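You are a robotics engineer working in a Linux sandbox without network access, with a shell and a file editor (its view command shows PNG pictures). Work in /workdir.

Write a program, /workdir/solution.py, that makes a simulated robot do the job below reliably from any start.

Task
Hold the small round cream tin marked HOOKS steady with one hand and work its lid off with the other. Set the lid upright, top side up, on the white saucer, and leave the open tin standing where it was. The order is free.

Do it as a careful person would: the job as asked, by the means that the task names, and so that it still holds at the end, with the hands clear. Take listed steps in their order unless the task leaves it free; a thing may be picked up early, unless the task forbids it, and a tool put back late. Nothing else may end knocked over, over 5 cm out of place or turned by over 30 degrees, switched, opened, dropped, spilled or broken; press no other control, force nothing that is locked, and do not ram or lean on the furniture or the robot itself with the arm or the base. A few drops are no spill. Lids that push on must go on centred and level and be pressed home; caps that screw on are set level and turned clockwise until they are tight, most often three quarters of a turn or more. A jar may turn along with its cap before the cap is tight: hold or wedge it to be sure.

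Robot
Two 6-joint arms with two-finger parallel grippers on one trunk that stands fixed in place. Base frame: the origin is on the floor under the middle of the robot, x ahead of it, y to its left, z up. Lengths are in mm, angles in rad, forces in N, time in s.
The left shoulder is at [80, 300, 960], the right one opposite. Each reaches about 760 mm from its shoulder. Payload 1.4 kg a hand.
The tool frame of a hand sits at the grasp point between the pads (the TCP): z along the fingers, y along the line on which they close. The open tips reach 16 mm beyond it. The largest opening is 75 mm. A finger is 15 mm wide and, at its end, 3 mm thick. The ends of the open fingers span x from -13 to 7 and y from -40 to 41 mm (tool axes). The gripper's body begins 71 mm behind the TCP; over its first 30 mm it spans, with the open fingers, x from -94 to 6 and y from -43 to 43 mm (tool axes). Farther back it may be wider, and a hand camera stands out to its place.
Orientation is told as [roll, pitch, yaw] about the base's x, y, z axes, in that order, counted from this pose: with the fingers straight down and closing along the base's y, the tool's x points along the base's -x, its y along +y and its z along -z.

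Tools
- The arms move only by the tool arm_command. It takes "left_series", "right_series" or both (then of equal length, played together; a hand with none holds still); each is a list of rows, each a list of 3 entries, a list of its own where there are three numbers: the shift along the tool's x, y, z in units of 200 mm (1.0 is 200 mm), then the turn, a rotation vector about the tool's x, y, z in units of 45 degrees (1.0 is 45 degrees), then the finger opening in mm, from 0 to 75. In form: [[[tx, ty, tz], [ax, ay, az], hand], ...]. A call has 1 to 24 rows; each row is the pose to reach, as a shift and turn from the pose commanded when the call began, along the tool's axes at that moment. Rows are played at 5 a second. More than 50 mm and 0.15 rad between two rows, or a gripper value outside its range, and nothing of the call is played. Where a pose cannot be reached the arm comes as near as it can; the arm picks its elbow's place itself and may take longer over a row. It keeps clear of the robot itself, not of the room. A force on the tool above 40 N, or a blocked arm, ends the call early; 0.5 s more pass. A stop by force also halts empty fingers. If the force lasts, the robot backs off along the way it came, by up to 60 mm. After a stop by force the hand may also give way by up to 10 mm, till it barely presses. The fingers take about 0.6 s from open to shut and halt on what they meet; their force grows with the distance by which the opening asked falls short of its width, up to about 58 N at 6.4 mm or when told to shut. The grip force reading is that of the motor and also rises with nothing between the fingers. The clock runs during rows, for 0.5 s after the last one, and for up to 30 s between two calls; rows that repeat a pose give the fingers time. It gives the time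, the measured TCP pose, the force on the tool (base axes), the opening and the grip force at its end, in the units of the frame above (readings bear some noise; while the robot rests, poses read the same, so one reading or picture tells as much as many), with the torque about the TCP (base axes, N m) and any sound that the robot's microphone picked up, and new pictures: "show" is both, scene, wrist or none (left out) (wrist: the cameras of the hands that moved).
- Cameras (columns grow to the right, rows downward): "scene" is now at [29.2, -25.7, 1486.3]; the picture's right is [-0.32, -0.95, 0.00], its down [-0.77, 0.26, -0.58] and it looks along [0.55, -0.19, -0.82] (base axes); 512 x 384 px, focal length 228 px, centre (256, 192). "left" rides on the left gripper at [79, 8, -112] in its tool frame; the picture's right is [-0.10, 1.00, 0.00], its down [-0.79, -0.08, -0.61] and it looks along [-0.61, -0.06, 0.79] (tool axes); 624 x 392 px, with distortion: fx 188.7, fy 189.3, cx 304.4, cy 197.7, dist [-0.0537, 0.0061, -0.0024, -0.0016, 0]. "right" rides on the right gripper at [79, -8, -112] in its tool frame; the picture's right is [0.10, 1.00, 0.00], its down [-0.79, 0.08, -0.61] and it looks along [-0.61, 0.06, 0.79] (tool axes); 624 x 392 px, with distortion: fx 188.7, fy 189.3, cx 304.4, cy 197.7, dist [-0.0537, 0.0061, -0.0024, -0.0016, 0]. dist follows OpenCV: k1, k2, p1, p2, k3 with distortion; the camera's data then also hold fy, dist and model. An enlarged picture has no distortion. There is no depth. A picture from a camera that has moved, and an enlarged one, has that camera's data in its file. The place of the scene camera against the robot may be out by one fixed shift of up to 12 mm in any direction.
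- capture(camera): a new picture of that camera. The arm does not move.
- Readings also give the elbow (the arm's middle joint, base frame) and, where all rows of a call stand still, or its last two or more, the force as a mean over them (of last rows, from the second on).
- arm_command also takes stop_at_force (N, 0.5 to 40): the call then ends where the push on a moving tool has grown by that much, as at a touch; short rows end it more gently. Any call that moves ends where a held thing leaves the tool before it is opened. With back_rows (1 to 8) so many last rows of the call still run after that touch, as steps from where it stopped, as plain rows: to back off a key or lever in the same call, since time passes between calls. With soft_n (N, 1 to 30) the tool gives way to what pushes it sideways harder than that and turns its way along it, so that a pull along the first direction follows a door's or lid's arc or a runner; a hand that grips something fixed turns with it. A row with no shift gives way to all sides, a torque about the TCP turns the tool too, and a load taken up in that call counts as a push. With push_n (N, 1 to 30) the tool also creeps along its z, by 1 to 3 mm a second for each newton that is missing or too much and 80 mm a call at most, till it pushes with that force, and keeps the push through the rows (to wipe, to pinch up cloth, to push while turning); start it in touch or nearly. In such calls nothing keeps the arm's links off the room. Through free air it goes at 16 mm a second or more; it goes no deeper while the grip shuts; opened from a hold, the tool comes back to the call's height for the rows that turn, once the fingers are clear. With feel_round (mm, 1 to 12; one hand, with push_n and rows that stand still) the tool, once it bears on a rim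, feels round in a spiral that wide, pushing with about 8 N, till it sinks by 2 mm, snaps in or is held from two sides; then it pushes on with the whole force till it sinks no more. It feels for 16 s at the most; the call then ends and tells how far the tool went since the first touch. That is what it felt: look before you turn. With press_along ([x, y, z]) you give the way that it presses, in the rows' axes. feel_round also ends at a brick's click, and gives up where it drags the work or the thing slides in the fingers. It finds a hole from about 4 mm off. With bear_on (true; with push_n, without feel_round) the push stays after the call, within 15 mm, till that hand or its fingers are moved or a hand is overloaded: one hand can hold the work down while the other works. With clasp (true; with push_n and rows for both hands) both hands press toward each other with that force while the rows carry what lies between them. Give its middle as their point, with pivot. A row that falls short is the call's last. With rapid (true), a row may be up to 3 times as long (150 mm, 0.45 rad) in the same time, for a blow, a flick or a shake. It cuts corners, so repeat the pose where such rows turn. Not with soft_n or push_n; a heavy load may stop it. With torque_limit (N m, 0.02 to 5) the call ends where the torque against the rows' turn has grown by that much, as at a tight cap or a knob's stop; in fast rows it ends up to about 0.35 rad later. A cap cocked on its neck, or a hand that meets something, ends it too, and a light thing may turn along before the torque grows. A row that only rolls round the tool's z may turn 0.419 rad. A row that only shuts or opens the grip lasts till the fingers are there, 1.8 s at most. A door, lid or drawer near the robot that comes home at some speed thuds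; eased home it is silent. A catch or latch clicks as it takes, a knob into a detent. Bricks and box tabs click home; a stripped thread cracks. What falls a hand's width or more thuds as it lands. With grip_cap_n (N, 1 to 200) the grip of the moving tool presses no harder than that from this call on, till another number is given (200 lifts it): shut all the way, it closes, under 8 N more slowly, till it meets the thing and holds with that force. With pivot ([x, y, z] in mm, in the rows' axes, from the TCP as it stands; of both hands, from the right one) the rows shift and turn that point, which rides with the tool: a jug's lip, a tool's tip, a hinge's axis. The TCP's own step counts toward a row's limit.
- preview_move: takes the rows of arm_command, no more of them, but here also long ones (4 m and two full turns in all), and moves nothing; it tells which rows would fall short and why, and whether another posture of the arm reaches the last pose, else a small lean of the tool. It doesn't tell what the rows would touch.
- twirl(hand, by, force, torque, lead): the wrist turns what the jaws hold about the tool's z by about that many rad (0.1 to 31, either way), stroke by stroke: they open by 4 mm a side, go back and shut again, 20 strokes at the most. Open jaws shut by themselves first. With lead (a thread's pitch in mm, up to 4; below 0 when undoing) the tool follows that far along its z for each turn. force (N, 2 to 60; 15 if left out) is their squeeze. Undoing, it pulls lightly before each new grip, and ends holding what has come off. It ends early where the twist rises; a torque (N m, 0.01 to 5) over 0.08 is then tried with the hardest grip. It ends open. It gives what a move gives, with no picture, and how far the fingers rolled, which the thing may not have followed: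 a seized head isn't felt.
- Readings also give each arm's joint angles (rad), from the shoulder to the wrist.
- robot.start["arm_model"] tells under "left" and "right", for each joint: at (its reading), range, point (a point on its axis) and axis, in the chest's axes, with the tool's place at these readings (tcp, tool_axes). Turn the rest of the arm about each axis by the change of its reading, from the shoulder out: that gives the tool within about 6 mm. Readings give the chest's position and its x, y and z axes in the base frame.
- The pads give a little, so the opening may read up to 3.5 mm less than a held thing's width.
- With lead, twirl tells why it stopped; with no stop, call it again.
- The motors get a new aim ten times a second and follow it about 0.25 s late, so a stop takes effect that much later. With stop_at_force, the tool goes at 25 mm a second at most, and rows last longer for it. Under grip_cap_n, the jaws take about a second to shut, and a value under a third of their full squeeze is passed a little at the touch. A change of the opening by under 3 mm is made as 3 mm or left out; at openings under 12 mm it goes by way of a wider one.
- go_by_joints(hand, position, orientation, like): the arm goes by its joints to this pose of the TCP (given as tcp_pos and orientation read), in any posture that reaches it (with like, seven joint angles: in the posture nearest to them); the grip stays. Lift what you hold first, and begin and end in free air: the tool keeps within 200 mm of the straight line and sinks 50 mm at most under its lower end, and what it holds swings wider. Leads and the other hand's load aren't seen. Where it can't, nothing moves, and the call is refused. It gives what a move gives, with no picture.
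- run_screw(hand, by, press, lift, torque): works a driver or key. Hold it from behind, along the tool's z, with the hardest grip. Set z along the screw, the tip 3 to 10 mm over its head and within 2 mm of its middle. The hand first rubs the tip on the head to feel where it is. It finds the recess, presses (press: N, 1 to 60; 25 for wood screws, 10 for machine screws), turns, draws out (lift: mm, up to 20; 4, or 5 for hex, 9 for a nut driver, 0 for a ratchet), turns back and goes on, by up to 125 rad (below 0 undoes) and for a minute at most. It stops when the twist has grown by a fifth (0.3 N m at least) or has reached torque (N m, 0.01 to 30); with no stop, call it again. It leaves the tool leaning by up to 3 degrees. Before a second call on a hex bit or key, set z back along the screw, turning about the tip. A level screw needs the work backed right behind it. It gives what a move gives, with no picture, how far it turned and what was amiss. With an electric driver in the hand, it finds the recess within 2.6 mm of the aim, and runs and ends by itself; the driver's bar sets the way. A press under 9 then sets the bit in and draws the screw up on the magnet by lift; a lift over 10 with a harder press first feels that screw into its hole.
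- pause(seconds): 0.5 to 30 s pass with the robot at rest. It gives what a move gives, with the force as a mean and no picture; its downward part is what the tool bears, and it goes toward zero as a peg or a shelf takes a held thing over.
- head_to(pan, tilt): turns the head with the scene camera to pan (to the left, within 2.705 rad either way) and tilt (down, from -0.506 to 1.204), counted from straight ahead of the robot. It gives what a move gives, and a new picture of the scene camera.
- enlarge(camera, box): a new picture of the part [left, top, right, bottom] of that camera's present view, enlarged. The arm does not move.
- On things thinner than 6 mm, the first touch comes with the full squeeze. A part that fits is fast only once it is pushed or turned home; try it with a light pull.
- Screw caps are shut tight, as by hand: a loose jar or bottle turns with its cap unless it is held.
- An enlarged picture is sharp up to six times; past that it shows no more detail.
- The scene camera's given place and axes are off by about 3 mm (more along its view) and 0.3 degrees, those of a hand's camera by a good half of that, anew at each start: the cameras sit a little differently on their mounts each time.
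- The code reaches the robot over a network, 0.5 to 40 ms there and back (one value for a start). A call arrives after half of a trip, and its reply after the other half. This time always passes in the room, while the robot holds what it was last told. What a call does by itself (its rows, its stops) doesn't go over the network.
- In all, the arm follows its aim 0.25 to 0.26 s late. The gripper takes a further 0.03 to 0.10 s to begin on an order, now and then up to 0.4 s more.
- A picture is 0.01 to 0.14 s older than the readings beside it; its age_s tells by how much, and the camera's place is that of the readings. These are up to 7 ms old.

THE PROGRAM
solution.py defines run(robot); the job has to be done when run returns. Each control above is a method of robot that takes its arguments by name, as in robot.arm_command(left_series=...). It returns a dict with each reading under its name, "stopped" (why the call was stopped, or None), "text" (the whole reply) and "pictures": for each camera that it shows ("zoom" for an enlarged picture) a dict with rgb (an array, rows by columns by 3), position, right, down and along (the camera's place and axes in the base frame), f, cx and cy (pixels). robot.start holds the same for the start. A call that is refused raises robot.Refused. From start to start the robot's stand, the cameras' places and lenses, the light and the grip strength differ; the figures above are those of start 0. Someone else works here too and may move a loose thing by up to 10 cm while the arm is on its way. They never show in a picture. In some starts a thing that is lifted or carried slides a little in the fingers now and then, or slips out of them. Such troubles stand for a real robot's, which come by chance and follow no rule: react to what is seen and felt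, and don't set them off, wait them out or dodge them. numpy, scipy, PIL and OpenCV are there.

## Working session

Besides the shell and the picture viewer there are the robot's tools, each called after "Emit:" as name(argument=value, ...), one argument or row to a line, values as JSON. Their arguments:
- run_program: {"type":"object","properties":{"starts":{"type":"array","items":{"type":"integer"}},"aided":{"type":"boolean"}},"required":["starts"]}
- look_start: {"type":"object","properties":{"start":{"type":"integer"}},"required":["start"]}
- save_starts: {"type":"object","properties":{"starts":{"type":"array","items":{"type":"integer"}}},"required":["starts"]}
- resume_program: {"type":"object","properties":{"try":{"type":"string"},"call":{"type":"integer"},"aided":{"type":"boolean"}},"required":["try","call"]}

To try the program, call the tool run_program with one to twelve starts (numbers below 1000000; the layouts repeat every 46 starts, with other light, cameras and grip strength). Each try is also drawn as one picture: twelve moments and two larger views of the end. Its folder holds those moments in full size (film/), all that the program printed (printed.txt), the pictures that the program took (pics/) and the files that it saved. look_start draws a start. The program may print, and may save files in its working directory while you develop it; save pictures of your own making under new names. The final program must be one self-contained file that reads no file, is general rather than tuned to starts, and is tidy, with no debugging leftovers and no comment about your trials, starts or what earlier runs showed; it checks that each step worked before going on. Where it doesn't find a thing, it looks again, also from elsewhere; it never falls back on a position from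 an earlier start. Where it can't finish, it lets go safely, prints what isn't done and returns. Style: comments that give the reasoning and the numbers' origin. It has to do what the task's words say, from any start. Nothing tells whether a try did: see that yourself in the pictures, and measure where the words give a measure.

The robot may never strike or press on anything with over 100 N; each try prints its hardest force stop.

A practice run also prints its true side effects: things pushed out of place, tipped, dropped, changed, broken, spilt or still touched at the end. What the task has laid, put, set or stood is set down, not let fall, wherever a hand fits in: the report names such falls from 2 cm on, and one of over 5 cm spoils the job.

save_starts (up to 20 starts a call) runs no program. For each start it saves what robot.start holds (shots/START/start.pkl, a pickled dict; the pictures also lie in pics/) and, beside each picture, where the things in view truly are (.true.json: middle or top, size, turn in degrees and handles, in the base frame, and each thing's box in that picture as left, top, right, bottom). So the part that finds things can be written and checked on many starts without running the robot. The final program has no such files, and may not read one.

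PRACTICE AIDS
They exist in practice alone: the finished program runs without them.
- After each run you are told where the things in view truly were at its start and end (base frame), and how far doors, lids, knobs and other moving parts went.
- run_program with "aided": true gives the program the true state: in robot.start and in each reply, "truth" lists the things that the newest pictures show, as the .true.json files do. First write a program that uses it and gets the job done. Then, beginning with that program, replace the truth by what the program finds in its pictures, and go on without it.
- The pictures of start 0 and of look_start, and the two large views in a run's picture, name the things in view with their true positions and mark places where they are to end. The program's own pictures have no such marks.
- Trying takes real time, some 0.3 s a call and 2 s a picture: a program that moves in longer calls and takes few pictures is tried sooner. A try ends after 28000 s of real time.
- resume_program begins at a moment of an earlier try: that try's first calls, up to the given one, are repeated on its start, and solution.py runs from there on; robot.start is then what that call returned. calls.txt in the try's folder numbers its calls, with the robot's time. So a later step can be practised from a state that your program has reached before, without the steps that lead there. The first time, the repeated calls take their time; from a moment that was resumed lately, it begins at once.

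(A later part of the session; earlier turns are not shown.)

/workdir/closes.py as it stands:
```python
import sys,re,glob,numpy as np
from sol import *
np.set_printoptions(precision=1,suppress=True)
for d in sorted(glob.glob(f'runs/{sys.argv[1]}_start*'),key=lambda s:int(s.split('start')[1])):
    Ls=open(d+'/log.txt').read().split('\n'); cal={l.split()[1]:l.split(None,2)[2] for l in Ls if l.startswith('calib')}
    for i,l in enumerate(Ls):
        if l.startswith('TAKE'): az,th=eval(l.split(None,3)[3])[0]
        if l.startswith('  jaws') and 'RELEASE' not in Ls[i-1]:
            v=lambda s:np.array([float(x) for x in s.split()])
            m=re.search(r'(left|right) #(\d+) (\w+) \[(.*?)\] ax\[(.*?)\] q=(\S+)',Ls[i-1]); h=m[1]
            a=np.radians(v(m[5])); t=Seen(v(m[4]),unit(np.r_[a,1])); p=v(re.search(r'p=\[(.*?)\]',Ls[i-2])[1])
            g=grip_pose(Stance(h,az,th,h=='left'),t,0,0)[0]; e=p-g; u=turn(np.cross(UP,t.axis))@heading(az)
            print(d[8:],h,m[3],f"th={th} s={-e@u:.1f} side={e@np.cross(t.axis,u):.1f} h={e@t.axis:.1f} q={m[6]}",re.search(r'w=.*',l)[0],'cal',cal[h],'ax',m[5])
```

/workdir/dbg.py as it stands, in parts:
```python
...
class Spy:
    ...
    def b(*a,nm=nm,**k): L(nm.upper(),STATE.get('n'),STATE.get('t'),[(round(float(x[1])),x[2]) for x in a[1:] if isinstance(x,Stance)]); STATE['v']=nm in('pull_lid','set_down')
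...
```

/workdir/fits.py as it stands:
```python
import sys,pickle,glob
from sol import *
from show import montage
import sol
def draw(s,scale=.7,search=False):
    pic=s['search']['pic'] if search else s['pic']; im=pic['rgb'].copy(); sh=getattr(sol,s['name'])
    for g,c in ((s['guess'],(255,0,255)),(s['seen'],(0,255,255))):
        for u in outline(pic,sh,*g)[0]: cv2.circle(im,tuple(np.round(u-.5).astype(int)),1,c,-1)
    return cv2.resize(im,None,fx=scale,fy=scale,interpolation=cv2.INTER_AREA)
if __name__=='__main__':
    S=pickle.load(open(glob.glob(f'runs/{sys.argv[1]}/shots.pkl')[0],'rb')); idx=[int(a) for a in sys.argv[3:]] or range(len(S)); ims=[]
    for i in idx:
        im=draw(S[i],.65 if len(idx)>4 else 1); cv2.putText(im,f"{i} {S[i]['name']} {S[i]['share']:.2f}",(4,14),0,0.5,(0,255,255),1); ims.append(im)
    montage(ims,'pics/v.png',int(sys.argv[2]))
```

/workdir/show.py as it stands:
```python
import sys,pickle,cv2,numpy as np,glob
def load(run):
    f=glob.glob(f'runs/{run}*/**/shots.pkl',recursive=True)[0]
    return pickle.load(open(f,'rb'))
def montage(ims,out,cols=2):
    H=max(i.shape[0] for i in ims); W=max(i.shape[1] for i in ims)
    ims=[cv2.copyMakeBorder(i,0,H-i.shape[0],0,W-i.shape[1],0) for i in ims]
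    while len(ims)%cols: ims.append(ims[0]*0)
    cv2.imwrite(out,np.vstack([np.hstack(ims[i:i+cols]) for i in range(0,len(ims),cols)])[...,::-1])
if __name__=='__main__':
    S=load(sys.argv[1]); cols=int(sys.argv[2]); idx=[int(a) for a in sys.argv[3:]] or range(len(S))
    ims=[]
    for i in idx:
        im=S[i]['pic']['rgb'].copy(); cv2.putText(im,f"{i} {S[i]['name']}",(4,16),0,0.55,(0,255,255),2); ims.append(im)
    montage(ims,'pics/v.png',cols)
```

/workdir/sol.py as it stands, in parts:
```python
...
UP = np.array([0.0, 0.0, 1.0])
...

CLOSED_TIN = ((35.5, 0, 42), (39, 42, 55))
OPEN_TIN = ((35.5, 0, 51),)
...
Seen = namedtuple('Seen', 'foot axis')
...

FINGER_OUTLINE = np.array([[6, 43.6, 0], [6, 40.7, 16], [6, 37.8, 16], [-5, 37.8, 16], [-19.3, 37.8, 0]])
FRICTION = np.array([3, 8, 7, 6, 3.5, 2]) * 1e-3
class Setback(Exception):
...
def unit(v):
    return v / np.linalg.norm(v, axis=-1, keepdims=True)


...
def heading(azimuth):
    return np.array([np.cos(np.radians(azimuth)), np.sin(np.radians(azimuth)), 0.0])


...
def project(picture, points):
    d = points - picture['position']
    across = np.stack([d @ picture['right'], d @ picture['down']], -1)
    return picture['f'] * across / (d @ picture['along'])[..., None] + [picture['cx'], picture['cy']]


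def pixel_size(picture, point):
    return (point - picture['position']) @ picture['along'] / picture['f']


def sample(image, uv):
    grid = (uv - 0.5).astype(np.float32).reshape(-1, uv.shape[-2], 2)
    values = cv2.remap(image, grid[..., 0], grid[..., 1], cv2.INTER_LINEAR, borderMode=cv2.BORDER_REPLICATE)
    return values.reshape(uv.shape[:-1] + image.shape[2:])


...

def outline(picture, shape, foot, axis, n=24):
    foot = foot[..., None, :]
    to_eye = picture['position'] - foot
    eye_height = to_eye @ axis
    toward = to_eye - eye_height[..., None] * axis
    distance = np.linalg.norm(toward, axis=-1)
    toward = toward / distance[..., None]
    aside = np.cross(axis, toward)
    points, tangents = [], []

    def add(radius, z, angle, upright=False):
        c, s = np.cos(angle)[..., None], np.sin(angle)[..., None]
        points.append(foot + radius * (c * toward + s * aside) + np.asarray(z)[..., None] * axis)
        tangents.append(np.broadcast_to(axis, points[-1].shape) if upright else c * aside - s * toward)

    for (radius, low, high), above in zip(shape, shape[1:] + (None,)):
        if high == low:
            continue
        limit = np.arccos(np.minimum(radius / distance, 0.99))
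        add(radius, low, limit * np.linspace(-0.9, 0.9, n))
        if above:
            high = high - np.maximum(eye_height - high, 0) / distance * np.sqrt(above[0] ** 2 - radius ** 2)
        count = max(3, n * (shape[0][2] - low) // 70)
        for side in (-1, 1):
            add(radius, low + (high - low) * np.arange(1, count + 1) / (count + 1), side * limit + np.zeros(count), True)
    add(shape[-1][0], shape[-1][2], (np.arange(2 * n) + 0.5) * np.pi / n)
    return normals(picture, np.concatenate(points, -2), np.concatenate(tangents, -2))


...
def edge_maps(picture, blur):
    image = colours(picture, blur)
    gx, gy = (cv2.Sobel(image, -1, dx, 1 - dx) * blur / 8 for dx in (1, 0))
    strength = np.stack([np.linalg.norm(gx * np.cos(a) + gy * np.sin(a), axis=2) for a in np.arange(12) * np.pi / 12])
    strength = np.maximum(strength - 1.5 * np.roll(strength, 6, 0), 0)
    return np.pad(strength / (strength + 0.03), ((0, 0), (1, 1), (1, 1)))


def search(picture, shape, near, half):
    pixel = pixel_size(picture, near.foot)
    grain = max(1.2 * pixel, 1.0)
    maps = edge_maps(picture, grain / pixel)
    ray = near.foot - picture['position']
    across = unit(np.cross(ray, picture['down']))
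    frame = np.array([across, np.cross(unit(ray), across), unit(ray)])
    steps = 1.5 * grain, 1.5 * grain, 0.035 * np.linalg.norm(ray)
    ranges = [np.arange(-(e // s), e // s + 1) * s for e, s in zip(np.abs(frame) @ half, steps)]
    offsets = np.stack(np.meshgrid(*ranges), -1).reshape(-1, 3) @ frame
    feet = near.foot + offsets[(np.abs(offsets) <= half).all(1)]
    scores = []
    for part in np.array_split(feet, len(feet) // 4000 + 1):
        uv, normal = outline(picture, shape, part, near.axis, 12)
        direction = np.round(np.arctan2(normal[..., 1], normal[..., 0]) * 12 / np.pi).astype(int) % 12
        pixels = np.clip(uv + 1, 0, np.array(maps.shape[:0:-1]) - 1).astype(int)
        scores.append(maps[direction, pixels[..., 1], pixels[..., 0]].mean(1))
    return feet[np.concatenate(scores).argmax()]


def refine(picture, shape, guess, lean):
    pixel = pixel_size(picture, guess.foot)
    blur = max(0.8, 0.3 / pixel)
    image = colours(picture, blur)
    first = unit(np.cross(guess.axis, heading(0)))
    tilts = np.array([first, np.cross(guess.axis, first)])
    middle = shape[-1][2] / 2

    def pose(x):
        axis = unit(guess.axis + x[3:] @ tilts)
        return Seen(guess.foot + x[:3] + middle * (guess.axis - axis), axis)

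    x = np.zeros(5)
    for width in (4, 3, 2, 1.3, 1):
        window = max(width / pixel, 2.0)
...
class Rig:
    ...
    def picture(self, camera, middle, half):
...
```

View /workdir/runs/016_start6/film.png

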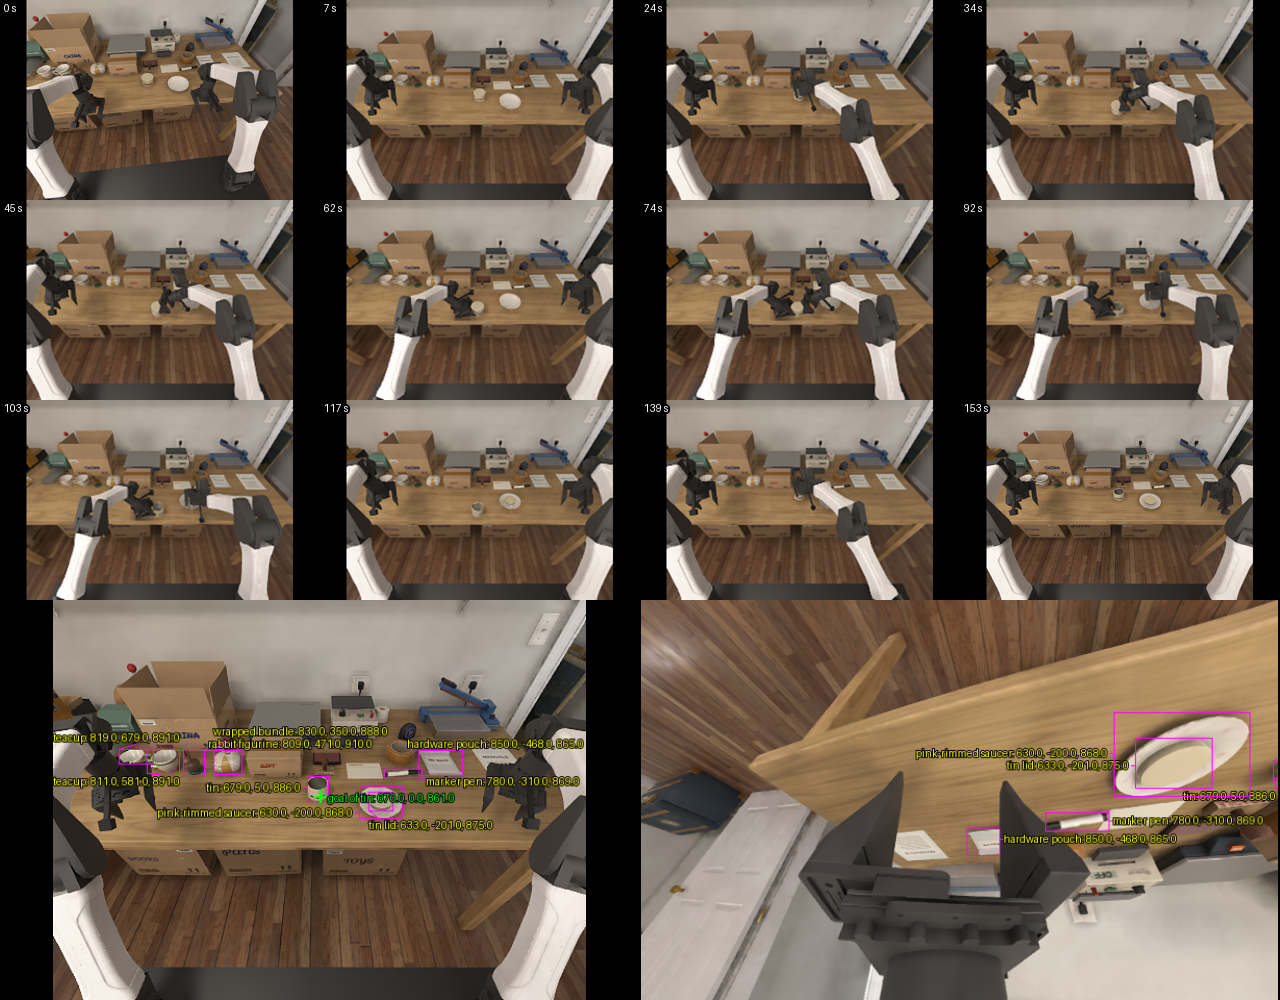

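```bash
cd /workdir && cat expA.py | tail -25; grep -h RES runs/019_start4/log.txt runs/019_start7/log.txt | cut -c1-210; python3 closes.py 016 | cut -c1-200
```

```text
def T(robot,h,name='tin'):
    t=[t for t in robot.capture(camera=h)['truth'] if t['name']==name][0]; return np.array(t['centre'][:2]),t['yaw']
def geom(rig,h,thing):
    p,R=rig.pose(h); t=p+R@([6,0,16] if R[2,0]>0 else [-5,0,16]); f,a=thing; u=unit(R[:,2]-a*(R[:,2]@a))
    return f"s={(f-t)@u:.1f} side={(f-t)@np.cross(a,u):.1f} h={(t-f)@a:.1f}"
def exp(self):
    rig=self.rig; rig.turn_head(0); self.park(*HANDS); rig.calibrate('right'); thing=self.find(CLOSED_TIN); h='right'
    st_=Stance(h,0,40); rig.jump(h,*grip_pose(st_,thing,93,110)); thing=self.expect(h,CLOSED_TIN,thing,(40,40,25),.1)
    rig.go(h,*grip_pose(st_,thing,68,76),tolerance=4); thing=self.expect(h,CLOSED_TIN,thing,lean=.1)
    for az in range(0,48,3):
        st_=Stance(h,az,40)
        rig.go(h,*grip_pose(st_,thing,24,49),tolerance=2); thing=self.expect(h,CLOSED_TIN,thing)
        rig.go(h,*grip_pose(st_,thing,13,48),8); thing=self.expect(h,CLOSED_TIN,thing); g0=geom(rig,h,thing)
        yaw=[t for t in STATE['truth'] if t['name']=='tin'][0]['yaw']; out=[]
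        for w in (71,68,65):
            rig.set_jaws(h,w); out.append((rig.width(h),rig.reading[h+'_grasp_force']))
            if w<70 and out[-1][1]<8: break
        thing=self.expect(h,CLOSED_TIN,thing); yaw2=[t for t in STATE['truth'] if t['name']=='tin'][0]['yaw']
        L('RES',az,'phase',az-yaw,g0,out,geom(rig,h,thing),'dyaw',yaw2-yaw)
        rig.set_jaws(h,OPEN)
Job.run=exp
RES 0 phase 89.0 s=13.9 side=-0.4 h=48.2 [(71.8, 4.8), (71.4, 26.5), (69.9, 33.5)] s=14.8 side=-0.3 h=47.7 dyaw -2.0
RES 3 phase 93.0 s=13.5 side=0.9 h=46.4 [(71.8, 4.2), (70.7, 23.7), (70.7, 34.5)] s=14.1 side=-0.0 h=46.2 dyaw 1.0
RES 6 phase 94.0 s=13.6 side=0.7 h=47.2 [(71.8, 4.3), (70.7, 22.7), (70.3, 33.9)] s=14.5 side=-0.5 h=47.1 dyaw 1.0
RES 9 phase 96.0 s=12.9 side=-0.0 h=48.8 [(72.2, 6.9), (71.8, 27.1), (71.4, 45.9)] s=12.8 side=-0.0 h=48.9 dyaw 0.0
RES 12 phase 99.0 s=13.3 side=-0.7 h=48.0 [(72.2, 8.3), (71.8, 26.7), (71.4, 45.5)] s=13.2 side=-0.4 h=47.8 dyaw 0.0
RES 0 phase 88.0 s=14.1 side=0.8 h=47.5 [(71.6, 3.8), (70.4, 19.7), (70.4, 31.1)] s=15.0 side=0.1 h=47.8 dyaw -2.0
RES 3 phase 92.0 s=12.7 side=0.6 h=48.8 [(72.4, 7.6), (72.0, 25.1), (71.6, 41.0)] s=12.8 side=-0.1 h=48.5 dyaw 0.0
RES 6 phase 95.0 s=13.1 side=0.5 h=49.5 [(72.4, 7.6), (72.0, 23.7), (71.6, 41.4)] s=13.3 side=-0.1 h=50.1 dyaw 0.0
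RES 9 phase 98.0 s=13.4 side=-0.0 h=49.0 [(72.4, 8.7), (72.0, 28.6), (71.6, 51.3)] s=13.2 side=-0.5 h=49.0 dyaw 0.0
RES 12 phase 101.0 s=13.7 side=0.8 h=47.3 [(71.2, 0.1), (68.0, 0.1)] s=25.5 side=0.6 h=48.3 dyaw -5.0
RES 15 phase 108.0 s=12.2 side=0.5 h=48.5 [(72.0, 5.2), (69.6, 14.8), (69.6, 30.4)] s=16.6 side=-0.1 h=48.4 dyaw -7.0
RES 18 phase 118.0 s=13.0 side=0.7 h=49.5 [(72.0, 6.1), (71.6, 23.5), (71.2, 40.8)] s=12.8 side=-0.2 h=49.1 dyaw 0.0
RES 21 phase 121.0 s=12.5 side=0.2 h=47.6 [(72.4, 7.2), (71.2, 18.9), (70.8, 31.4)] s=14.1 side=-0.3 h=47.7 dyaw 3.0
RES 24 phase 122.0 s=15.0 side=0.1 h=47.6 [(72.0, 4.5), (70.8, 20.5), (70.4, 31.1)] s=15.1 side=-0.3 h=49.3 dyaw 1.0
RES 27 phase 125.0 s=14.2 side=0.6 h=47.1 [(71.2, 0.8), (67.2, 0.6)] s=20.0 side=-0.2 h=47.2 dyaw -3.0
RES 30 phase 132.0 s=13.6 side=-0.5 h=49.0 [(71.2, 0.0), (68.0, 0.0)] s=20.8 side=-0.9 h=49.0 dyaw 6.0
RES 33 phase 130.0 s=15.0 side=-0.3 h=49.2 [(71.2, 0.9), (67.2, 0.0)] s=21.5 side=-0.2 h=46.8 dyaw 1.0
_start1 right CLOSED_TIN th=40 s=13.6 side=0.3 h=51.2 q=0.92 w=0.0 g=42.4 cal [ 0.1 -0.5 -1.4] ax -2.8  1.9
_start2 right CLOSED_TIN th=40 s=13.7 side=0.8 h=46.7 q=0.78 w=69.5 g=57.4 cal [ 0.5  0.8 -1.3] ax -0.2 -3.6
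_start2 left TIN_TOP th=52 s=7.0 side=0.1 h=15.3 q=0.75 w=0.0 g=44.3 cal [2.3 1.7 2.4] ax -1.6 -1.3
_start3 right CLOSED_TIN th=37 s=13.8 side=-1.0 h=46.1 q=0.75 w=69.9 g=59.5 cal [-2.   1.9  1.2] ax  4.2 -1.3
_start3 left TIN_TOP th=52 s=6.6 side=-0.6 h=16.4 q=0.75 w=0.0 g=45.9 cal [-1.9  0.4  3.2] ax 2.1 2.2
_start4 right CLOSED_TIN th=40 s=13.2 side=0.2 h=48.4 q=0.92 w=0.0 g=43.4 cal [ 4.3  0.2 -1.4] ax -0.4  0.2
_start5 right CLOSED_TIN th=40 s=13.7 side=-0.8 h=47.1 q=0.92 w=0.0 g=40.2 cal [ 2.3  0.4 -3.5] ax  0.8 -2.8
_start6 right CLOSED_TIN th=37 s=14.0 side=0.3 h=48.2 q=0.77 w=70.4 g=51.8 cal [ 0.9  1.1 -3.9] ax -3.1 -2.1
_start6 left TIN_TOP th=52 s=6.3 side=-0.1 h=17.1 q=0.75 w=65.1 g=51.6 cal [ 1.3 -2.   3.4] ax -0.1  2.3
_start6 right CLOSED_TIN th=40 s=13.3 side=-0.9 h=51.3 q=0.73 w=71.5 g=51.5 cal [ 0.9  1.1 -3.9] ax -3.1 -2.4
_start6 right OPEN_TIN th=37 s=4.6 side=-0.3 h=39.8 q=0.80 w=64.4 g=52.4 cal [ 0.9  1.1 -3.9] ax -3.  -2.2
_start7 right CLOSED_TIN th=40 s=13.6 side=0.3 h=48.3 q=0.85 w=0.0 g=40.7 cal [ 0.8  1.5 -0.1] ax -1.4 -1.7
_start8 right CLOSED_TIN th=40 s=12.5 side=-0.4 h=49.1 q=0.88 w=71.2 g=51.7 cal [-1.  -0.1  1.1] ax -3.6 -3. 
_start8 left TIN_TOP th=52 s=6.1 side=0.8 h=15.7 q=0.73 w=64.7 g=51.9 cal [-0.9  0.3 -0.2] ax -1.5  2.1
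_start8 right CLOSED_TIN th=40 s=12.9 side=0.3 h=46.0 q=0.75 w=70.7 g=51.8 cal [-1.  -0.1  1.1] ax -3.1 -2.4
_start8 right OPEN_TIN th=40 s=4.9 side=-0.9 h=38.7 q=0.76 w=64.5 g=51.6 cal [-1.  -0.1  1.1] ax -3.  -2.1
_start9 right CLOSED_TIN th=37 s=13.3 side=-0.4 h=49.6 q=0.88 w=71.0 g=58.6 cal [ 2.3 -2.5 -1.6] ax -2.3  0.2
_start9 left TIN_TOP th=52 s=6.9 side=-0.7 h=18.7 q=0.79 w=0.0 g=45.3 cal [-0.6 -0.1  1.2] ax 0.6 0.9
_start10 right CLOSED_TIN th=40 s=13.6 side=-0.6 h=49.0 q=0.86 w=68.5 g=49.3 cal [0.3 0.2 0.8] ax -0.1 -2.2
_start10 left TIN_TOP th=52 s=6.6 side=1.0 h=17.8 q=0.73 w=64.5 g=50.7 cal [ 1.2 -0.3  0.6] ax 1.1 1.7
_start10 right CLOSED_TIN th=40 s=13.3 side=-0.2 h=49.4 q=0.80 w=71.5 g=50.9 cal [0.3 0.2 0.8] ax  0.6 -2.2
_start10 right OPEN_TIN th=40 s=3.8 side=-0.2 h=39.8 q=0.76 w=64.5 g=50.8 cal [0.3 0.2 0.8] ax  0.7 -1.7
_start11 right CLOSED_TIN th=40 s=13.0 side=-1.0 h=48.0 q=0.85 w=70.3 g=53.1 cal [-2.3 -1.5  2.1] ax  0.5 -2.1
_start11 left TIN_TOP th=52 s=7.2 side=0.5 h=14.0 q=0.73 w=64.4 g=52.3 cal [-1.2 -0.2  2.7] ax 1.1 0.3
_start11 right CLOSED_TIN th=40 s=12.2 side=-0.4 h=45.7 q=0.78 w=70.7 g=53.0 cal [-2.3 -1.5  2.1] ax  1.7 -0.3
_start12 right CLOSED_TIN th=37 s=12.8 side=-1.2 h=50.1 q=0.83 w=70.7 g=55.5 cal [-1.3 -0.5  1.4] ax -2.1 -2.6
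_start12 left TIN_TOP th=52 s=7.1 side=-0.4 h=19.5 q=0.81 w=0.0 g=42.7 cal [-0.8 -0.3  3.9] ax -4.2  2.5
```

```bash
cd /workdir && cat > tone.py <<'E'
import pickle,glob,sys
from sol import *
import sol
np.set_printoptions(precision=2,suppress=True,linewidth=200)
def ring(pic,foot,r,z,n=24):
    a=np.arange(n)*2*np.pi/n
    uv=project(pic,foot+np.c_[r*np.cos(a),r*np.sin(a),z+0*a])
    log=np.log(cv2.GaussianBlur(pic['rgb'].astype(np.float32),(0,0),1.5)+12)
    v=sample(log,uv); ok=((uv>0)&(uv<np.array(log.shape[1::-1]))).all(1)
    v=v[ok]
    if not len(v): return np.array([np.nan]*2)
    return np.array([np.median(v.mean(1)),np.median(v[:,0]-v[:,2])])
from collections import defaultdict
D=defaultdict(list)
for d in sorted(glob.glob('runs/'+sys.argv[1]+'*')):
    S=pickle.load(open(d+'/shots.pkl','rb'))
    for i,s in enumerate(S):
        pic=s['search']['pic']; sh=getattr(sol,s['name']); cam='scene' if pic['position'][2]>1300 else 'hand'
        f=s['seen'][0]; r,_,z=sh[-1]
        top=ring(pic,f,0.75*r,z); b=ring(pic,f,max(1.3*r,90),0)
        D[s['name'],cam].append((d[9:],i,top,b))
for k,v in D.items():
    T=np.array([x[2] for x in v]);B=np.array([x[3] for x in v])
    print(k,len(v),'top L',np.nanpercentile(T[:,0],[0,50,100]),'warm',np.nanpercentile(T[:,1],[0,5,50,95,100]),'| bench L',np.nanpercentile(B[:,0],[0,50,100]),'warm',np.nanpercentile(B[:,1],[0,50,100]),'| dL',np.nanpercentile((T-B)[:,0],[0,50,100]),'dW',np.nanpercentile((T-B)[:,1],[0,50,100]))
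E
python3 tone.py 016 2>&1 | grep -v Warn
```

```text
('CLOSED_TIN', 'scene') 20 top L [5.23 5.35 5.48] warm [0.18 0.2  0.28 0.39 0.39] | bench L [4.92 5.02 5.17] warm [0.47 0.56 0.67] | dL [0.29 0.32 0.37] dW [-0.29 -0.28 -0.25]
('SAUCER', 'scene') 20 top L [5.35 5.43 5.56] warm [0.03 0.03 0.12 0.24 0.24] | bench L [4.81 4.92 5.06] warm [0.48 0.56 0.67] | dL [0.49 0.53 0.56] dW [-0.47 -0.43 -0.42]
('CLOSED_TIN', 'hand') 104 top L [5.01 5.27 5.55] warm [0.1  0.15 0.26 0.33 0.39] | bench L [4.65 4.96 5.24] warm [0.25 0.49 0.66] | dL [-0.12  0.35  0.59] dW [-0.38 -0.24 -0.04]
('TIN_TOP', 'hand') 20 top L [5.1  5.32 5.47] warm [0.22 0.22 0.29 0.4  0.4 ] | bench L [4.64 4.89 5.07] warm [0.48 0.56 0.66] | dL [0.38 0.42 0.53] dW [-0.3  -0.27 -0.24]
('LID', 'hand') 7 top L [5.08 5.26 5.48] warm [0.13 0.15 0.22 0.28 0.29] | bench L [4.37 4.67 5.07] warm [0.17 0.32 0.39] | dL [0.03 0.64 0.91] dW [-0.13 -0.09 -0.  ]
('SAUCER', 'hand') 7 top L [5.   5.25 5.32] warm [0.07 0.07 0.12 0.26 0.3 ] | bench L [4.96 4.99 5.04] warm [0.17 0.47 0.54] | dL [0.03 0.26 0.36] dW [-0.38 -0.37  0.13]
('OPEN_TIN', 'scene') 6 top L [4.59 4.72 4.84] warm [0.25 0.25 0.27 0.34 0.34] | bench L [4.95 4.98 5.1 ] warm [0.56 0.58 0.67] | dL [-0.37 -0.29 -0.19] dW [-0.34 -0.32 -0.3 ]
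('OPEN_TIN', 'hand') 18 top L [4.3  4.63 4.9 ] warm [0.11 0.12 0.2  0.31 0.32] | bench L [4.86 4.97 5.01] warm [0.21 0.4  0.56] | dL [-0.68 -0.35 -0.  ] dW [-0.32 -0.24 -0.04]
('LID', 'scene') 3 top L [4.58 4.73 5.25] warm [0.26 0.26 0.29 0.33 0.34] | bench L [4.82 4.85 5.  ] warm [0.58 0.59 0.68] | dL [-0.27 -0.27  0.43] dW [-0.34 -0.33 -0.29]
```

```bash
cd /workdir && cat >> tone.py <<'E'
for st in ('start6','start8','start10','start11'):
    rows=sorted([(x[1],k,x[2],x[3]) for k,v in D.items() for x in v if x[0]==st],key=lambda r:r[0])
    print(st,' '.join(f"{i}{k[0][:1]}{k[1][0]}:{t[0]:.2f}/{t[1]:.2f}({b[0]:.2f}/{b[1]:.2f})" for i,k,t,b in rows))
E
python3 tone.py 016 2>&1 | grep ^start; python3 fits.py 016_start6 4 2 5 8 13 19 21 22 23 24 26 29 31
```

```text
start6 0Cs:5.30/0.39(4.98/0.67) 1Ss:5.43/0.24(4.92/0.67) 2Ch:5.29/0.26(4.92/0.53) 3Ch:5.33/0.26(5.00/0.37) 4Ch:5.24/0.27(4.84/0.36) 5Ch:5.07/0.28(4.96/0.44) 6Ch:5.08/0.29(5.01/0.44) 7Ch:5.01/0.29(4.96/0.44) 8Ch:5.08/0.28(4.95/0.36) 9Cs:5.34/0.39(5.00/0.66) 10Ss:5.42/0.24(4.89/0.67) 11Ch:5.21/0.21(4.85/0.46) 12Ch:5.19/0.22(4.78/0.45) 13Th:5.22/0.22(4.81/0.49) 14Th:5.20/0.22(4.75/0.48) 15Th:5.14/0.22(4.70/0.48) 16Ch:5.26/0.26(4.77/0.49) 17Ch:5.31/0.26(4.81/0.42) 18Ch:5.27/0.25(4.75/0.39) 19Ch:5.26/0.26(4.81/0.37) 20Ch:5.26/0.26(4.79/0.37) 21Lh:5.36/0.25(4.45/0.32) 22Sh:5.23/0.12(4.99/0.47) 23Sh:5.32/0.12(4.97/0.48) 24Lh:5.09/0.19(5.07/0.28) 25Os:4.71/0.34(4.98/0.66) 26Oh:4.38/0.19(4.97/0.51) 27Oh:4.58/0.16(4.96/0.38) 28Oh:4.79/0.31(4.88/0.37) 29Oh:4.77/0.30(4.86/0.38) 30Oh:4.75/0.32(4.87/0.37) 31Oh:4.90/0.31(4.91/0.34) 32Os:4.59/0.34(4.96/0.67) 33Ls:4.58/0.34(4.85/0.68)
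start8 0Cs:5.42/0.30(5.10/0.59) 1Ss:5.53/0.15(5.00/0.58) 2Ch:5.29/0.21(4.90/0.49) 3Ch:5.38/0.22(4.98/0.49) 4Ch:5.25/0.23(4.89/0.48) 5Ch:5.20/0.23(5.02/0.45) 6Ch:5.09/0.24(4.91/0.45) 7Ch:5.31/0.18(4.96/0.33) 8Cs:5.45/0.30(5.12/0.55) 9Ss:5.53/0.15(4.99/0.58) 10Ch:5.41/0.32(5.02/0.59) 11Ch:5.32/0.32(4.93/0.54) 12Th:5.36/0.33(4.96/0.59) 13Th:5.35/0.33(4.92/0.59) 14Th:5.43/0.32(5.01/0.59) 15Ch:5.25/0.24(4.85/0.47) 16Ch:5.19/0.23(4.65/0.34) 17Ch:5.29/0.23(4.74/0.32) 18Ch:5.17/0.23(4.71/0.34) 19Ch:5.20/0.23(4.75/0.31) 20Lh:5.26/0.22(4.37/0.22) 21Sh:5.20/0.07(5.00/0.45) 22Sh:5.30/0.07(5.04/0.44) 23Lh:5.13/0.13(5.02/0.17) 24Os:4.84/0.27(5.10/0.56) 25Oh:4.37/0.14(4.95/0.46) 26Oh:4.58/0.11(4.99/0.41) 27Oh:4.81/0.13(4.95/0.39) 28Oh:4.74/0.19(4.99/0.38) 29Oh:4.69/0.20(5.01/0.30) 30Oh:4.87/0.17(4.88/0.21) 31Os:4.73/0.27(5.08/0.58) 32Ls:4.73/0.26(5.00/0.59)
start10 0Cs:5.29/0.29(4.96/0.58) 1Ss:5.38/0.14(4.86/0.57) 2Ch:5.31/0.29(4.95/0.58) 3Ch:5.29/0.29(4.94/0.57) 4Ch:5.15/0.30(4.97/0.56) 5Ch:5.06/0.31(4.94/0.53) 6Ch:5.09/0.30(4.96/0.54) 7Ch:5.38/0.27(4.97/0.46) 8Cs:5.35/0.29(4.97/0.57) 9Ss:5.38/0.14(4.86/0.57) 10Ch:5.38/0.27(4.99/0.53) 11Ch:5.36/0.27(4.95/0.51) 12Th:5.29/0.28(4.83/0.55) 13Th:5.38/0.27(4.87/0.54) 14Th:5.31/0.27(4.78/0.54) 15Ch:5.30/0.30(4.82/0.53) 16Ch:5.35/0.30(4.76/0.45) 17Ch:5.32/0.29(4.73/0.43) 18Ch:5.27/0.29(4.73/0.45) 19Ch:5.24/0.29(4.69/0.44) 20Lh:5.30/0.29(4.67/0.39) 21Sh:5.25/0.16(4.99/0.54) 22Sh:5.27/0.16(5.01/0.54) 23Lh:5.08/0.23(4.91/0.34) 24Os:4.77/0.25(4.97/0.57) 25Oh:4.30/0.28(4.98/0.56) 26Oh:4.33/0.23(4.95/0.46) 27Oh:4.72/0.19(5.01/0.45) 28Oh:4.54/0.22(5.01/0.46) 29Oh:4.56/0.21(4.97/0.46) 30Oh:4.52/0.17(4.98/0.45) 31Os:4.64/0.26(4.95/0.57) 32Ls:5.25/0.29(4.82/0.58)
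start11 0Cs:5.44/0.20(5.16/0.49) 1Ss:5.56/0.03(5.06/0.48) 2Ch:5.54/0.13(5.22/0.50) 3Ch:5.48/0.20(5.15/0.50) 4Ch:5.38/0.23(5.20/0.48) 5Ch:5.30/0.25(5.20/0.47) 6Ch:5.24/0.25(5.15/0.49) 7Ch:5.54/0.12(5.24/0.41) 8Cs:5.48/0.18(5.17/0.47) 9Ss:5.56/0.03(5.05/0.48) 10Ch:5.43/0.30(5.07/0.58) 11Ch:5.47/0.27(5.11/0.58) 12Th:5.47/0.28(5.07/0.58) 13Th:5.41/0.31(4.93/0.58) 14Th:5.42/0.31(4.96/0.57) 15Ch:5.55/0.10(5.13/0.48) 16Ch:5.53/0.16(5.01/0.42) 17Ch:5.46/0.22(4.95/0.41) 18Ch:5.35/0.22(4.92/0.36) 19Ch:5.46/0.17(5.03/0.36) 20Lh:5.48/0.20(4.57/0.34) 21Sh:5.00/0.30(4.96/0.17)
```

View /workdir/pics/v.png

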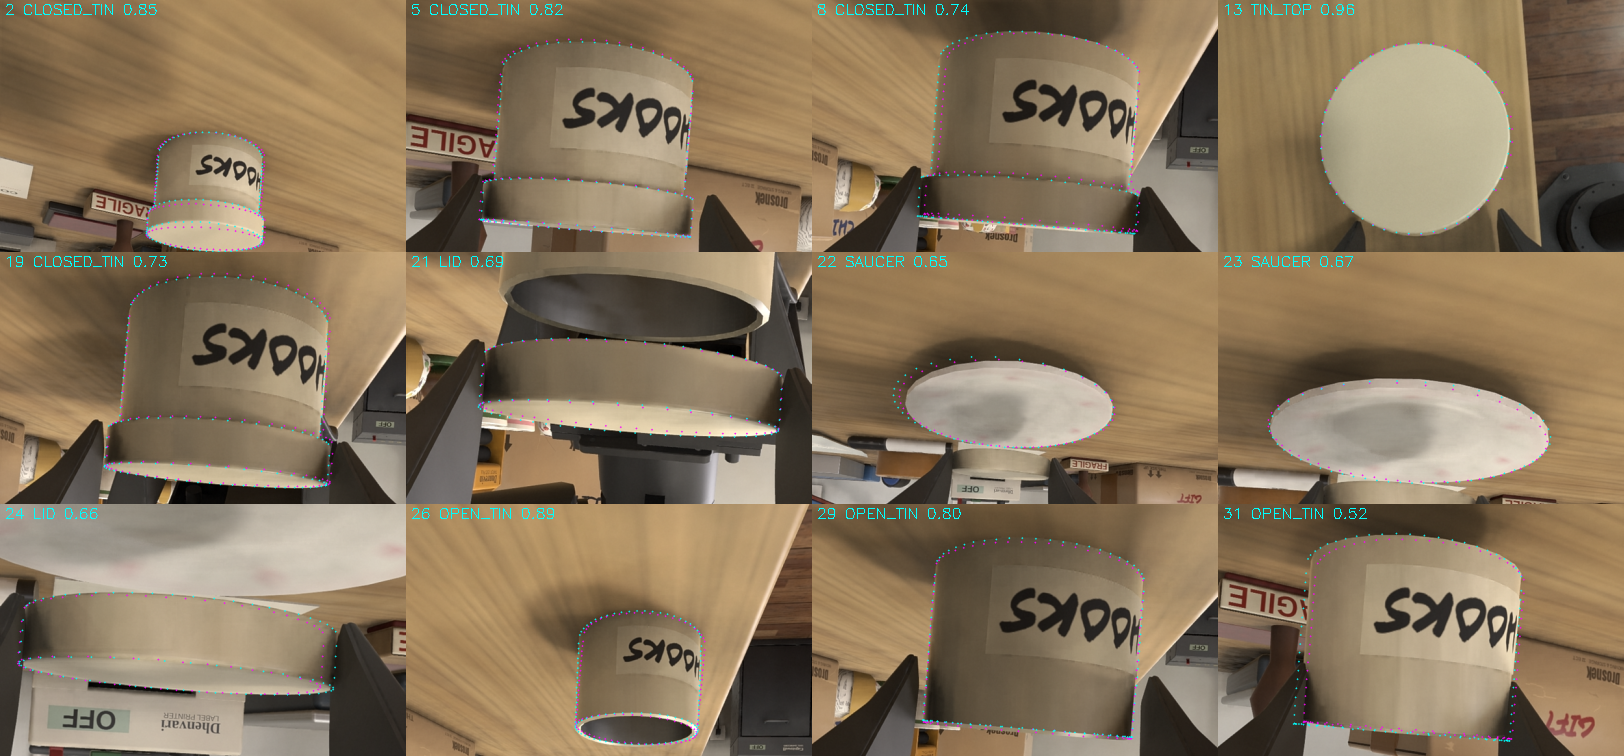

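```bash
cd /workdir && nproc && cat > falsefit.py <<'E'
import pickle,glob,sys
from sol import *
import sol
from multiprocessing import Pool
np.set_printoptions(precision=2,suppress=True,linewidth=200)
def job(d):
    S=pickle.load(open(d+'/shots.pkl','rb')); out=[]; rng=np.random.default_rng(0)
    for i,s in enumerate(S):
        pic=s['search']['pic']; sh=getattr(sol,s['name'])
        if pic['position'][2]>1300 or max(s['search']['half'])>20: continue
        f,ax=s['seen']
        for dist in (25,45):
            a=rng.uniform(0,6.28); near=Seen(f+dist*np.array([np.cos(a),np.sin(a),0]),ax)
            try:
                g=Seen(search(pic,sh,near,(12,12,12)),ax); seen,q=refine(pic,sh,g,.003)
                out.append((s['name'],dist,np.linalg.norm(seen.foot-f),q,s['share']))
            except Exception as e: print('exc',e)
    return out
if __name__=='__main__':
    R=sum(Pool(4).map(job,sorted(glob.glob('runs/016_start*'))),[])
    for n in set(r[0] for r in R):
        q=[r[3] for r in R if r[0]==n and r[2]>6]; t=[r[4] for r in R if r[0]==n]
        print(n,len(q),np.percentile(q,[50,90,97,100]),'true',np.percentile(t,[0,10,50]))
E
time python3 falsefit.py 2>&1 | tail
```

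```text
2
CLOSED_TIN 136 [0.52 0.69 0.75 0.82] true [0.69 0.75 0.83]
LID 11 [0.41 0.59 0.62 0.64] true [0.6  0.62 0.69]
TIN_TOP 33 [0.29 0.58 0.73 0.75] true [0.73 0.73 0.77]
OPEN_TIN 30 [0.52 0.65 0.71 0.75] true [0.52 0.55 0.76]
SAUCER 6 [0.51 0.62 0.64 0.65] true [0.67 0.67 0.92]
real	0m25.903s
user	0m45.773s
sys	0m4.771s
```

```bash
cd /workdir && cp sol.py sol_v1.py && python3 - <<'E'
s=open('sol.py').read()
a=s.index("CLOSED_TIN = "); b=s.index("FINGER_OUTLINE = ")
s=s[:a]+'''CREAM = ((0.1, -0.38), (1.0, -0.14))
WHITE = ((0.1, -0.7), (1.0, -0.3))
DARK = ((-1.5, -0.7), (-0.05, -0.1))
Shape = namedtuple('Shape', 'name walls tone')
CLOSED_TIN = Shape('tin', ((35.5, 0, 42), (39, 42, 55)), CREAM)
TIN_TOP = Shape('tin', ((39, 55, 55),), CREAM)
OPEN_TIN = Shape('open tin', ((35.5, 0, 51),), DARK)
LID = Shape('lid', ((39, 0, 13),), CREAM)
SAUCER = Shape('saucer', ((69.5, 14.5, 14.5),), WHITE)
LID_SEAT = 42
SAUCER_WELL = 10

Seen = namedtuple('Seen', 'foot axis')
Grip = namedtuple('Grip', 'shape short height trial firm')
PINCH_TIN = Grip(CLOSED_TIN, 9, 48, 71.5, 71)
PINCH_LID = Grip(LID, 9, 10.5, 71.5, 71)
CARRY_BODY = Grip(OPEN_TIN, -4, 41, 63, 63.5)
HOLD_BODY = Grip(CLOSED_TIN, 2, 13.5, 63, 63.5)
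Stance = namedtuple('Stance', 'hand azimuth pitch flipped', defaults=(False,))
PULLER = Stance('right', 80, 40)
HOLDER = Stance('left', -90, 53, True)
HANDS = ('left', 'right')
OPEN = 75.0

'''+s[b:]
s=s.replace("def outline(picture, shape, foot, axis, n=24):\n","def outline(picture, shape, foot, axis, n=24):\n    walls = shape.walls\n")
s=s.replace("zip(shape, shape[1:] + (None,))","zip(walls, walls[1:] + (None,))").replace("n * (shape[0][2] - low)","n * (walls[0][2] - low)").replace("add(shape[-1][0], shape[-1][2], ","add(walls[-1][0], walls[-1][2], ").replace("middle = shape[-1][2] / 2","middle = shape.walls[-1][2] / 2")
a=s.index("def search("); b=s.index("def refine(")
s=s[:a]+'''def top_tone(picture, shape, feet, axis):
    log = np.log(cv2.GaussianBlur(picture['rgb'].astype(np.float32), (0, 0), 1.5) + 12)
    tones = np.dstack([log.mean(2), log[..., 0] - log[..., 2]])
    wood = tones[tones[..., 1] > np.median(tones[..., 1])]
    radius, _, top = shape.walls[-1]
    ring = np.array([np.cross(axis, heading(angle)) for angle in range(0, 360, 30)])
    face = sample(tones, project(picture, feet[:, None] + top * axis + 0.75 * radius * ring))
    return np.median(face, 1) - np.median(wood, 0)


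def search(picture, shape, near, half, by_colour):
    pixel = pixel_size(picture, near.foot)
    grain = max(1.2 * pixel, 1.0)
    maps = edge_maps(picture, grain / pixel)
    ray = near.foot - picture['position']
    across = unit(np.cross(ray, picture['down']))
    frame = np.array([across, np.cross(unit(ray), across), unit(ray)])
    steps = 1.5 * grain, 1.5 * grain, 0.035 * np.linalg.norm(ray)
    ranges = [np.arange(-(e // s), e // s + 1) * s for e, s in zip(np.abs(frame) @ half, steps)]
    offsets = np.stack(np.meshgrid(*ranges), -1).reshape(-1, 3) @ frame
    feet = near.foot + offsets[(np.abs(offsets) <= half).all(1)]
    scores = []
    for part in np.array_split(feet, len(feet) // 4000 + 1):
        uv, normal = outline(picture, shape, part, near.axis, 12)
        direction = np.round(np.arctan2(normal[..., 1], normal[..., 0]) * 12 / np.pi).astype(int) % 12
        pixels = np.clip(uv + 1, 0, np.array(maps.shape[:0:-1]) - 1).astype(int)
        scores.append(maps[direction, pixels[..., 1], pixels[..., 0]].mean(1))
    scores = np.concatenate(scores)
    best = np.argsort(-scores)[:3000]
    if by_colour:
        tone = top_tone(picture, shape, feet[best], near.axis)
        best = best[((tone > shape.tone[0]) & (tone < shape.tone[1])).all(1)]
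    return (feet[best[0]], scores[best[0]]) if len(best) else (near.foot, 0.0)


'''+s[b:]
open('sol.py','w').write(s)
E
cat > tone.py <<'E'
import pickle,glob,sys
from sol import *
import sol
from multiprocessing import Pool
np.set_printoptions(precision=2,suppress=True,linewidth=200)
from collections import defaultdict
def job(d):
    S=pickle.load(open(d+'/shots.pkl','rb')); out=[]; rng=np.random.default_rng(0)
    for i,s in enumerate(S):
        pic=s['search']['pic']; sh=getattr(sol,s['name']); cam='scene' if pic['position'][2]>1300 else 'hand'
        near=Seen(*s['search']['near']); half=s['search']['half']; wide=max(half)>20
        f,sc=search(pic,sh,near,half,wide); t=top_tone(pic,sh,np.array([f]),near.axis)[0]
        out.append((s['name'],cam,'wide' if wide else 'close',d[9:],i,sc,t,np.linalg.norm((f-s['seen'][0])[:2])))
        if cam=='scene' and i==0 or s['name']=='OPEN_TIN' and cam=='scene':
            for n in (('OPEN_TIN','LID') if i==0 else ('CLOSED_TIN','LID','SAUCER')):
                f,sc=search(pic,getattr(sol,n),near,half,True); t=top_tone(pic,getattr(sol,n),np.array([f]),UP)[0]
                out.append((n+' on '+s['name'],cam,'x',d[9:],i,sc,t,np.linalg.norm((f-s['seen'][0])[:2])))
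        if cam=='hand' and not wide:
            f0,ax=s['seen']; a=rng.uniform(0,6.28); f,sc=search(pic,sh,Seen(f0+45*np.array([np.cos(a),np.sin(a),0]),ax),half,False)
            out.append((s['name'],cam,'false',d[9:],i,sc,t,np.linalg.norm((f-f0)[:2])))
    return out
if __name__=='__main__':
    R=sum(Pool(2).map(job,sorted(glob.glob('runs/'+sys.argv[1]+'*'))),[]); D=defaultdict(list)
    for r in R: D[r[:3]].append(r)
    for k,v in sorted(D.items()):
        P=lambda x:np.percentile(x,[0,50,100])
        print(*k,len(v),'score',P([x[5] for x in v]),'dL',P([x[6][0] for x in v]),'dW',P([x[6][1] for x in v]),'off',P([x[7] for x in v]).round())
E
time python3 tone.py 016
```

```text
CLOSED_TIN hand close 80 score [0.56 0.68 0.77] dL [-0.16  0.39  0.71] dW [-0.34 -0.27 -0.16] off [0. 1. 5.]
CLOSED_TIN hand false 80 score [0.07 0.28 0.43] dL [-0.16  0.39  0.71] dW [-0.34 -0.27 -0.16] off [29. 37. 53.]
CLOSED_TIN hand wide 24 score [0.38 0.65 0.76] dL [0.33 0.39 0.43] dW [-0.38 -0.29 -0.27] off [0. 3. 8.]
CLOSED_TIN scene wide 20 score [0.7  0.74 0.77] dL [0.4  0.45 0.55] dW [-0.32 -0.28 -0.26] off [ 1.  7. 16.]
CLOSED_TIN on OPEN_TIN scene x 6 score [0.42 0.43 0.44] dL [0.12 0.41 0.42] dW [-0.32 -0.29 -0.28] off [  4. 203. 213.]
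LID hand close 7 score [0.56 0.68 0.72] dL [0.13 0.35 0.54] dW [-0.13 -0.09 -0.01] off [ 0.  5. 11.]
LID hand false 7 score [0.24 0.32 0.39] dL [0.13 0.35 0.54] dW [-0.13 -0.09 -0.01] off [34. 40. 45.]
LID scene wide 3 score [0.62 0.67 0.68] dL [0.41 0.42 0.43] dW [-0.29 -0.29 -0.28] off [  8. 222. 237.]
LID on CLOSED_TIN scene x 12 score [0.55 0.6  0.64] dL [0.4  0.44 0.53] dW [-0.3  -0.28 -0.26] off [18. 28. 39.]
LID on OPEN_TIN scene x 6 score [0.61 0.67 0.69] dL [0.41 0.41 0.42] dW [-0.29 -0.29 -0.28] off [204. 227. 336.]
OPEN_TIN hand close 15 score [0.56 0.66 0.78] dL [-0.6  -0.06  0.17] dW [-0.38 -0.27 -0.18] off [0. 1. 5.]
OPEN_TIN hand false 15 score [0.17 0.31 0.59] dL [-0.6  -0.06  0.17] dW [-0.38 -0.27 -0.18] off [32. 39. 51.]
OPEN_TIN hand wide 3 score [0.65 0.66 0.76] dL [-0.67 -0.59 -0.54] dW [-0.36 -0.34 -0.3 ] off [1. 3. 3.]
OPEN_TIN scene wide 6 score [0.8  0.82 0.84] dL [-0.3  -0.19 -0.09] dW [-0.33 -0.31 -0.31] off [ 4.  7. 16.]
OPEN_TIN on CLOSED_TIN scene x 12 score [0.21 0.27 0.32] dL [-0.56 -0.08 -0.05] dW [-0.27 -0.12 -0.1 ] off [123. 274. 346.]
SAUCER hand close 3 score [0.6  0.67 0.69] dL [0.36 0.41 0.42] dW [-0.43 -0.42 -0.41] off [1. 1. 1.]
SAUCER hand false 3 score [0.3  0.33 0.35] dL [0.36 0.41 0.42] dW [-0.43 -0.42 -0.41] off [36. 38. 43.]
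SAUCER hand wide 4 score [0.59 0.63 0.7 ] dL [0.32 0.35 0.44] dW [-0.41 -0.39 -0.38] off [  3.   5. 184.]
SAUCER scene wide 20 score [0.82 0.87 0.91] dL [0.53 0.58 0.68] dW [-0.47 -0.44 -0.43] off [ 1.  7. 13.]
SAUCER on OPEN_TIN scene x 6 score [0.86 0.9  0.91] dL [0.41 0.43 0.45] dW [-0.42 -0.41 -0.39] off [205. 217. 319.]
TIN_TOP hand close 20 score [0.66 0.86 0.91] dL [0.36 0.4  0.48] dW [-0.32 -0.28 -0.27] off [0. 0. 1.]
TIN_TOP hand false 20 score [0.06 0.12 0.15] dL [0.36 0.4  0.48] dW [-0.32 -0.28 -0.27] off [32. 44. 55.]
real	0m43.602s
user	1m17.485s
sys	0m5.965s
```

```bash
cd /workdir && sed -i 's/^CREAM = .*/CREAM = ((0.15, -0.39), (1.0, -0.14))/; s/^WHITE = .*/WHITE = ((0.15, -0.7), (1.0, -0.32))/; s/^DARK = .*/DARK = ((-1.5, -0.7), (0.15, -0.14))/' sol.py && cat > t6.py <<'E'
import pickle,glob
from sol import *
import sol
np.set_printoptions(precision=2,suppress=True,linewidth=200)
for d in sorted(glob.glob('runs/016*')):
    S=pickle.load(open(d+'/shots.pkl','rb'))
    for i,s in enumerate(S):
        pic=s['search']['pic']; sh=getattr(sol,s['name']); near=Seen(*s['search']['near']); half=s['search']['half']
        if pic['position'][2]<1300 and max(half)>20 and s['name']=='CLOSED_TIN':
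            f,sc=search(pic,sh,near,half,False)
            print(d[9:],i,round(sc,2),top_tone(pic,sh,np.array([f]),UP)[0],f-near.foot,np.degrees(s['seen'][1][:2]),round(s['share'],2))
E
python3 t6.py
```

```text
start1 2 0.59 [ 0.36 -0.3 ] [2.63 6.54 8.99] [-2.61  1.74] 0.9
start10 2 0.63 [ 0.4  -0.29] [-9.65  3.07  5.31] [ 0.03 -2.15] 0.9
start10 10 0.65 [ 0.43 -0.29] [-5.    3.51  8.55] [1.14 1.85] 0.77
start10 15 0.73 [ 0.43 -0.28] [-10.55   4.72   5.74] [ 0.44 -1.97] 0.83
start11 2 0.67 [ 0.4  -0.38] [-1.2   0.98 -1.44] [ 0.6  -1.98] 0.94
start11 10 0.76 [ 0.41 -0.3 ] [-2.98  0.21 -0.24] [1.18 0.46] 0.75
start11 15 0.68 [ 0.4  -0.42] [-5.9  -0.14 -1.86] [ 1.84 -0.27] 0.78
start12 2 0.57 [ 0.38 -0.3 ] [-4.69  2.13 15.99] [-1.86 -2.73] 0.92
start12 10 0.64 [ 0.43 -0.3 ] [-4.16 -1.83 11.61] [-4.31  2.36] 0.78
start2 2 0.54 [ 0.39 -0.3 ] [1.64 4.58 6.45] [-0.05 -3.41] 0.9
start2 11 0.69 [ 0.41 -0.29] [ -6.87  -1.44 -10.18] [-1.43 -1.24] 0.76
start3 2 0.56 [ 0.39 -0.29] [ -0.93   4.69 -19.42] [ 4.35 -1.3 ] 0.92
start3 10 0.65 [ 0.41 -0.28] [-2.91  8.68  6.  ] [1.74 2.31] 0.88
start4 2 0.76 [ 0.38 -0.29] [-1.05  4.52  1.01] [-0.33  0.32] 0.81
start5 2 0.6 [ 0.37 -0.29] [-13.44   8.9    3.35] [ 0.86 -2.72] 0.91
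start6 2 0.55 [ 0.38 -0.28] [-16.34   6.18  19.38] [-2.84 -2.13] 0.85
start6 11 0.65 [ 0.43 -0.29] [-12.78   1.46   9.3 ] [-0.09  2.49] 0.77
start6 16 0.55 [ 0.39 -0.27] [-15.16   7.14   9.38] [-3.44 -2.11] 0.84
start7 2 0.66 [ 0.41 -0.3 ] [-1.7  15.96  6.95] [-1.2  -1.55] 0.89
start8 2 0.49 [ 0.37 -0.29] [ 5.37 12.47 19.45] [-3.69 -3.16] 0.78
start8 10 0.72 [ 0.41 -0.29] [-5.13  2.14  9.3 ] [-1.66  2.12] 0.77
start8 15 0.62 [ 0.34 -0.27] [ 1.07  6.34 11.96] [-3.26 -1.71] 0.82
start9 2 0.67 [ 0.38 -0.29] [-0.51  8.94  7.55] [-2.01  0.21] 0.87
start9 10 0.71 [ 0.42 -0.29] [-7.3   1.86 -1.31] [0.53 1.16] 0.8
```

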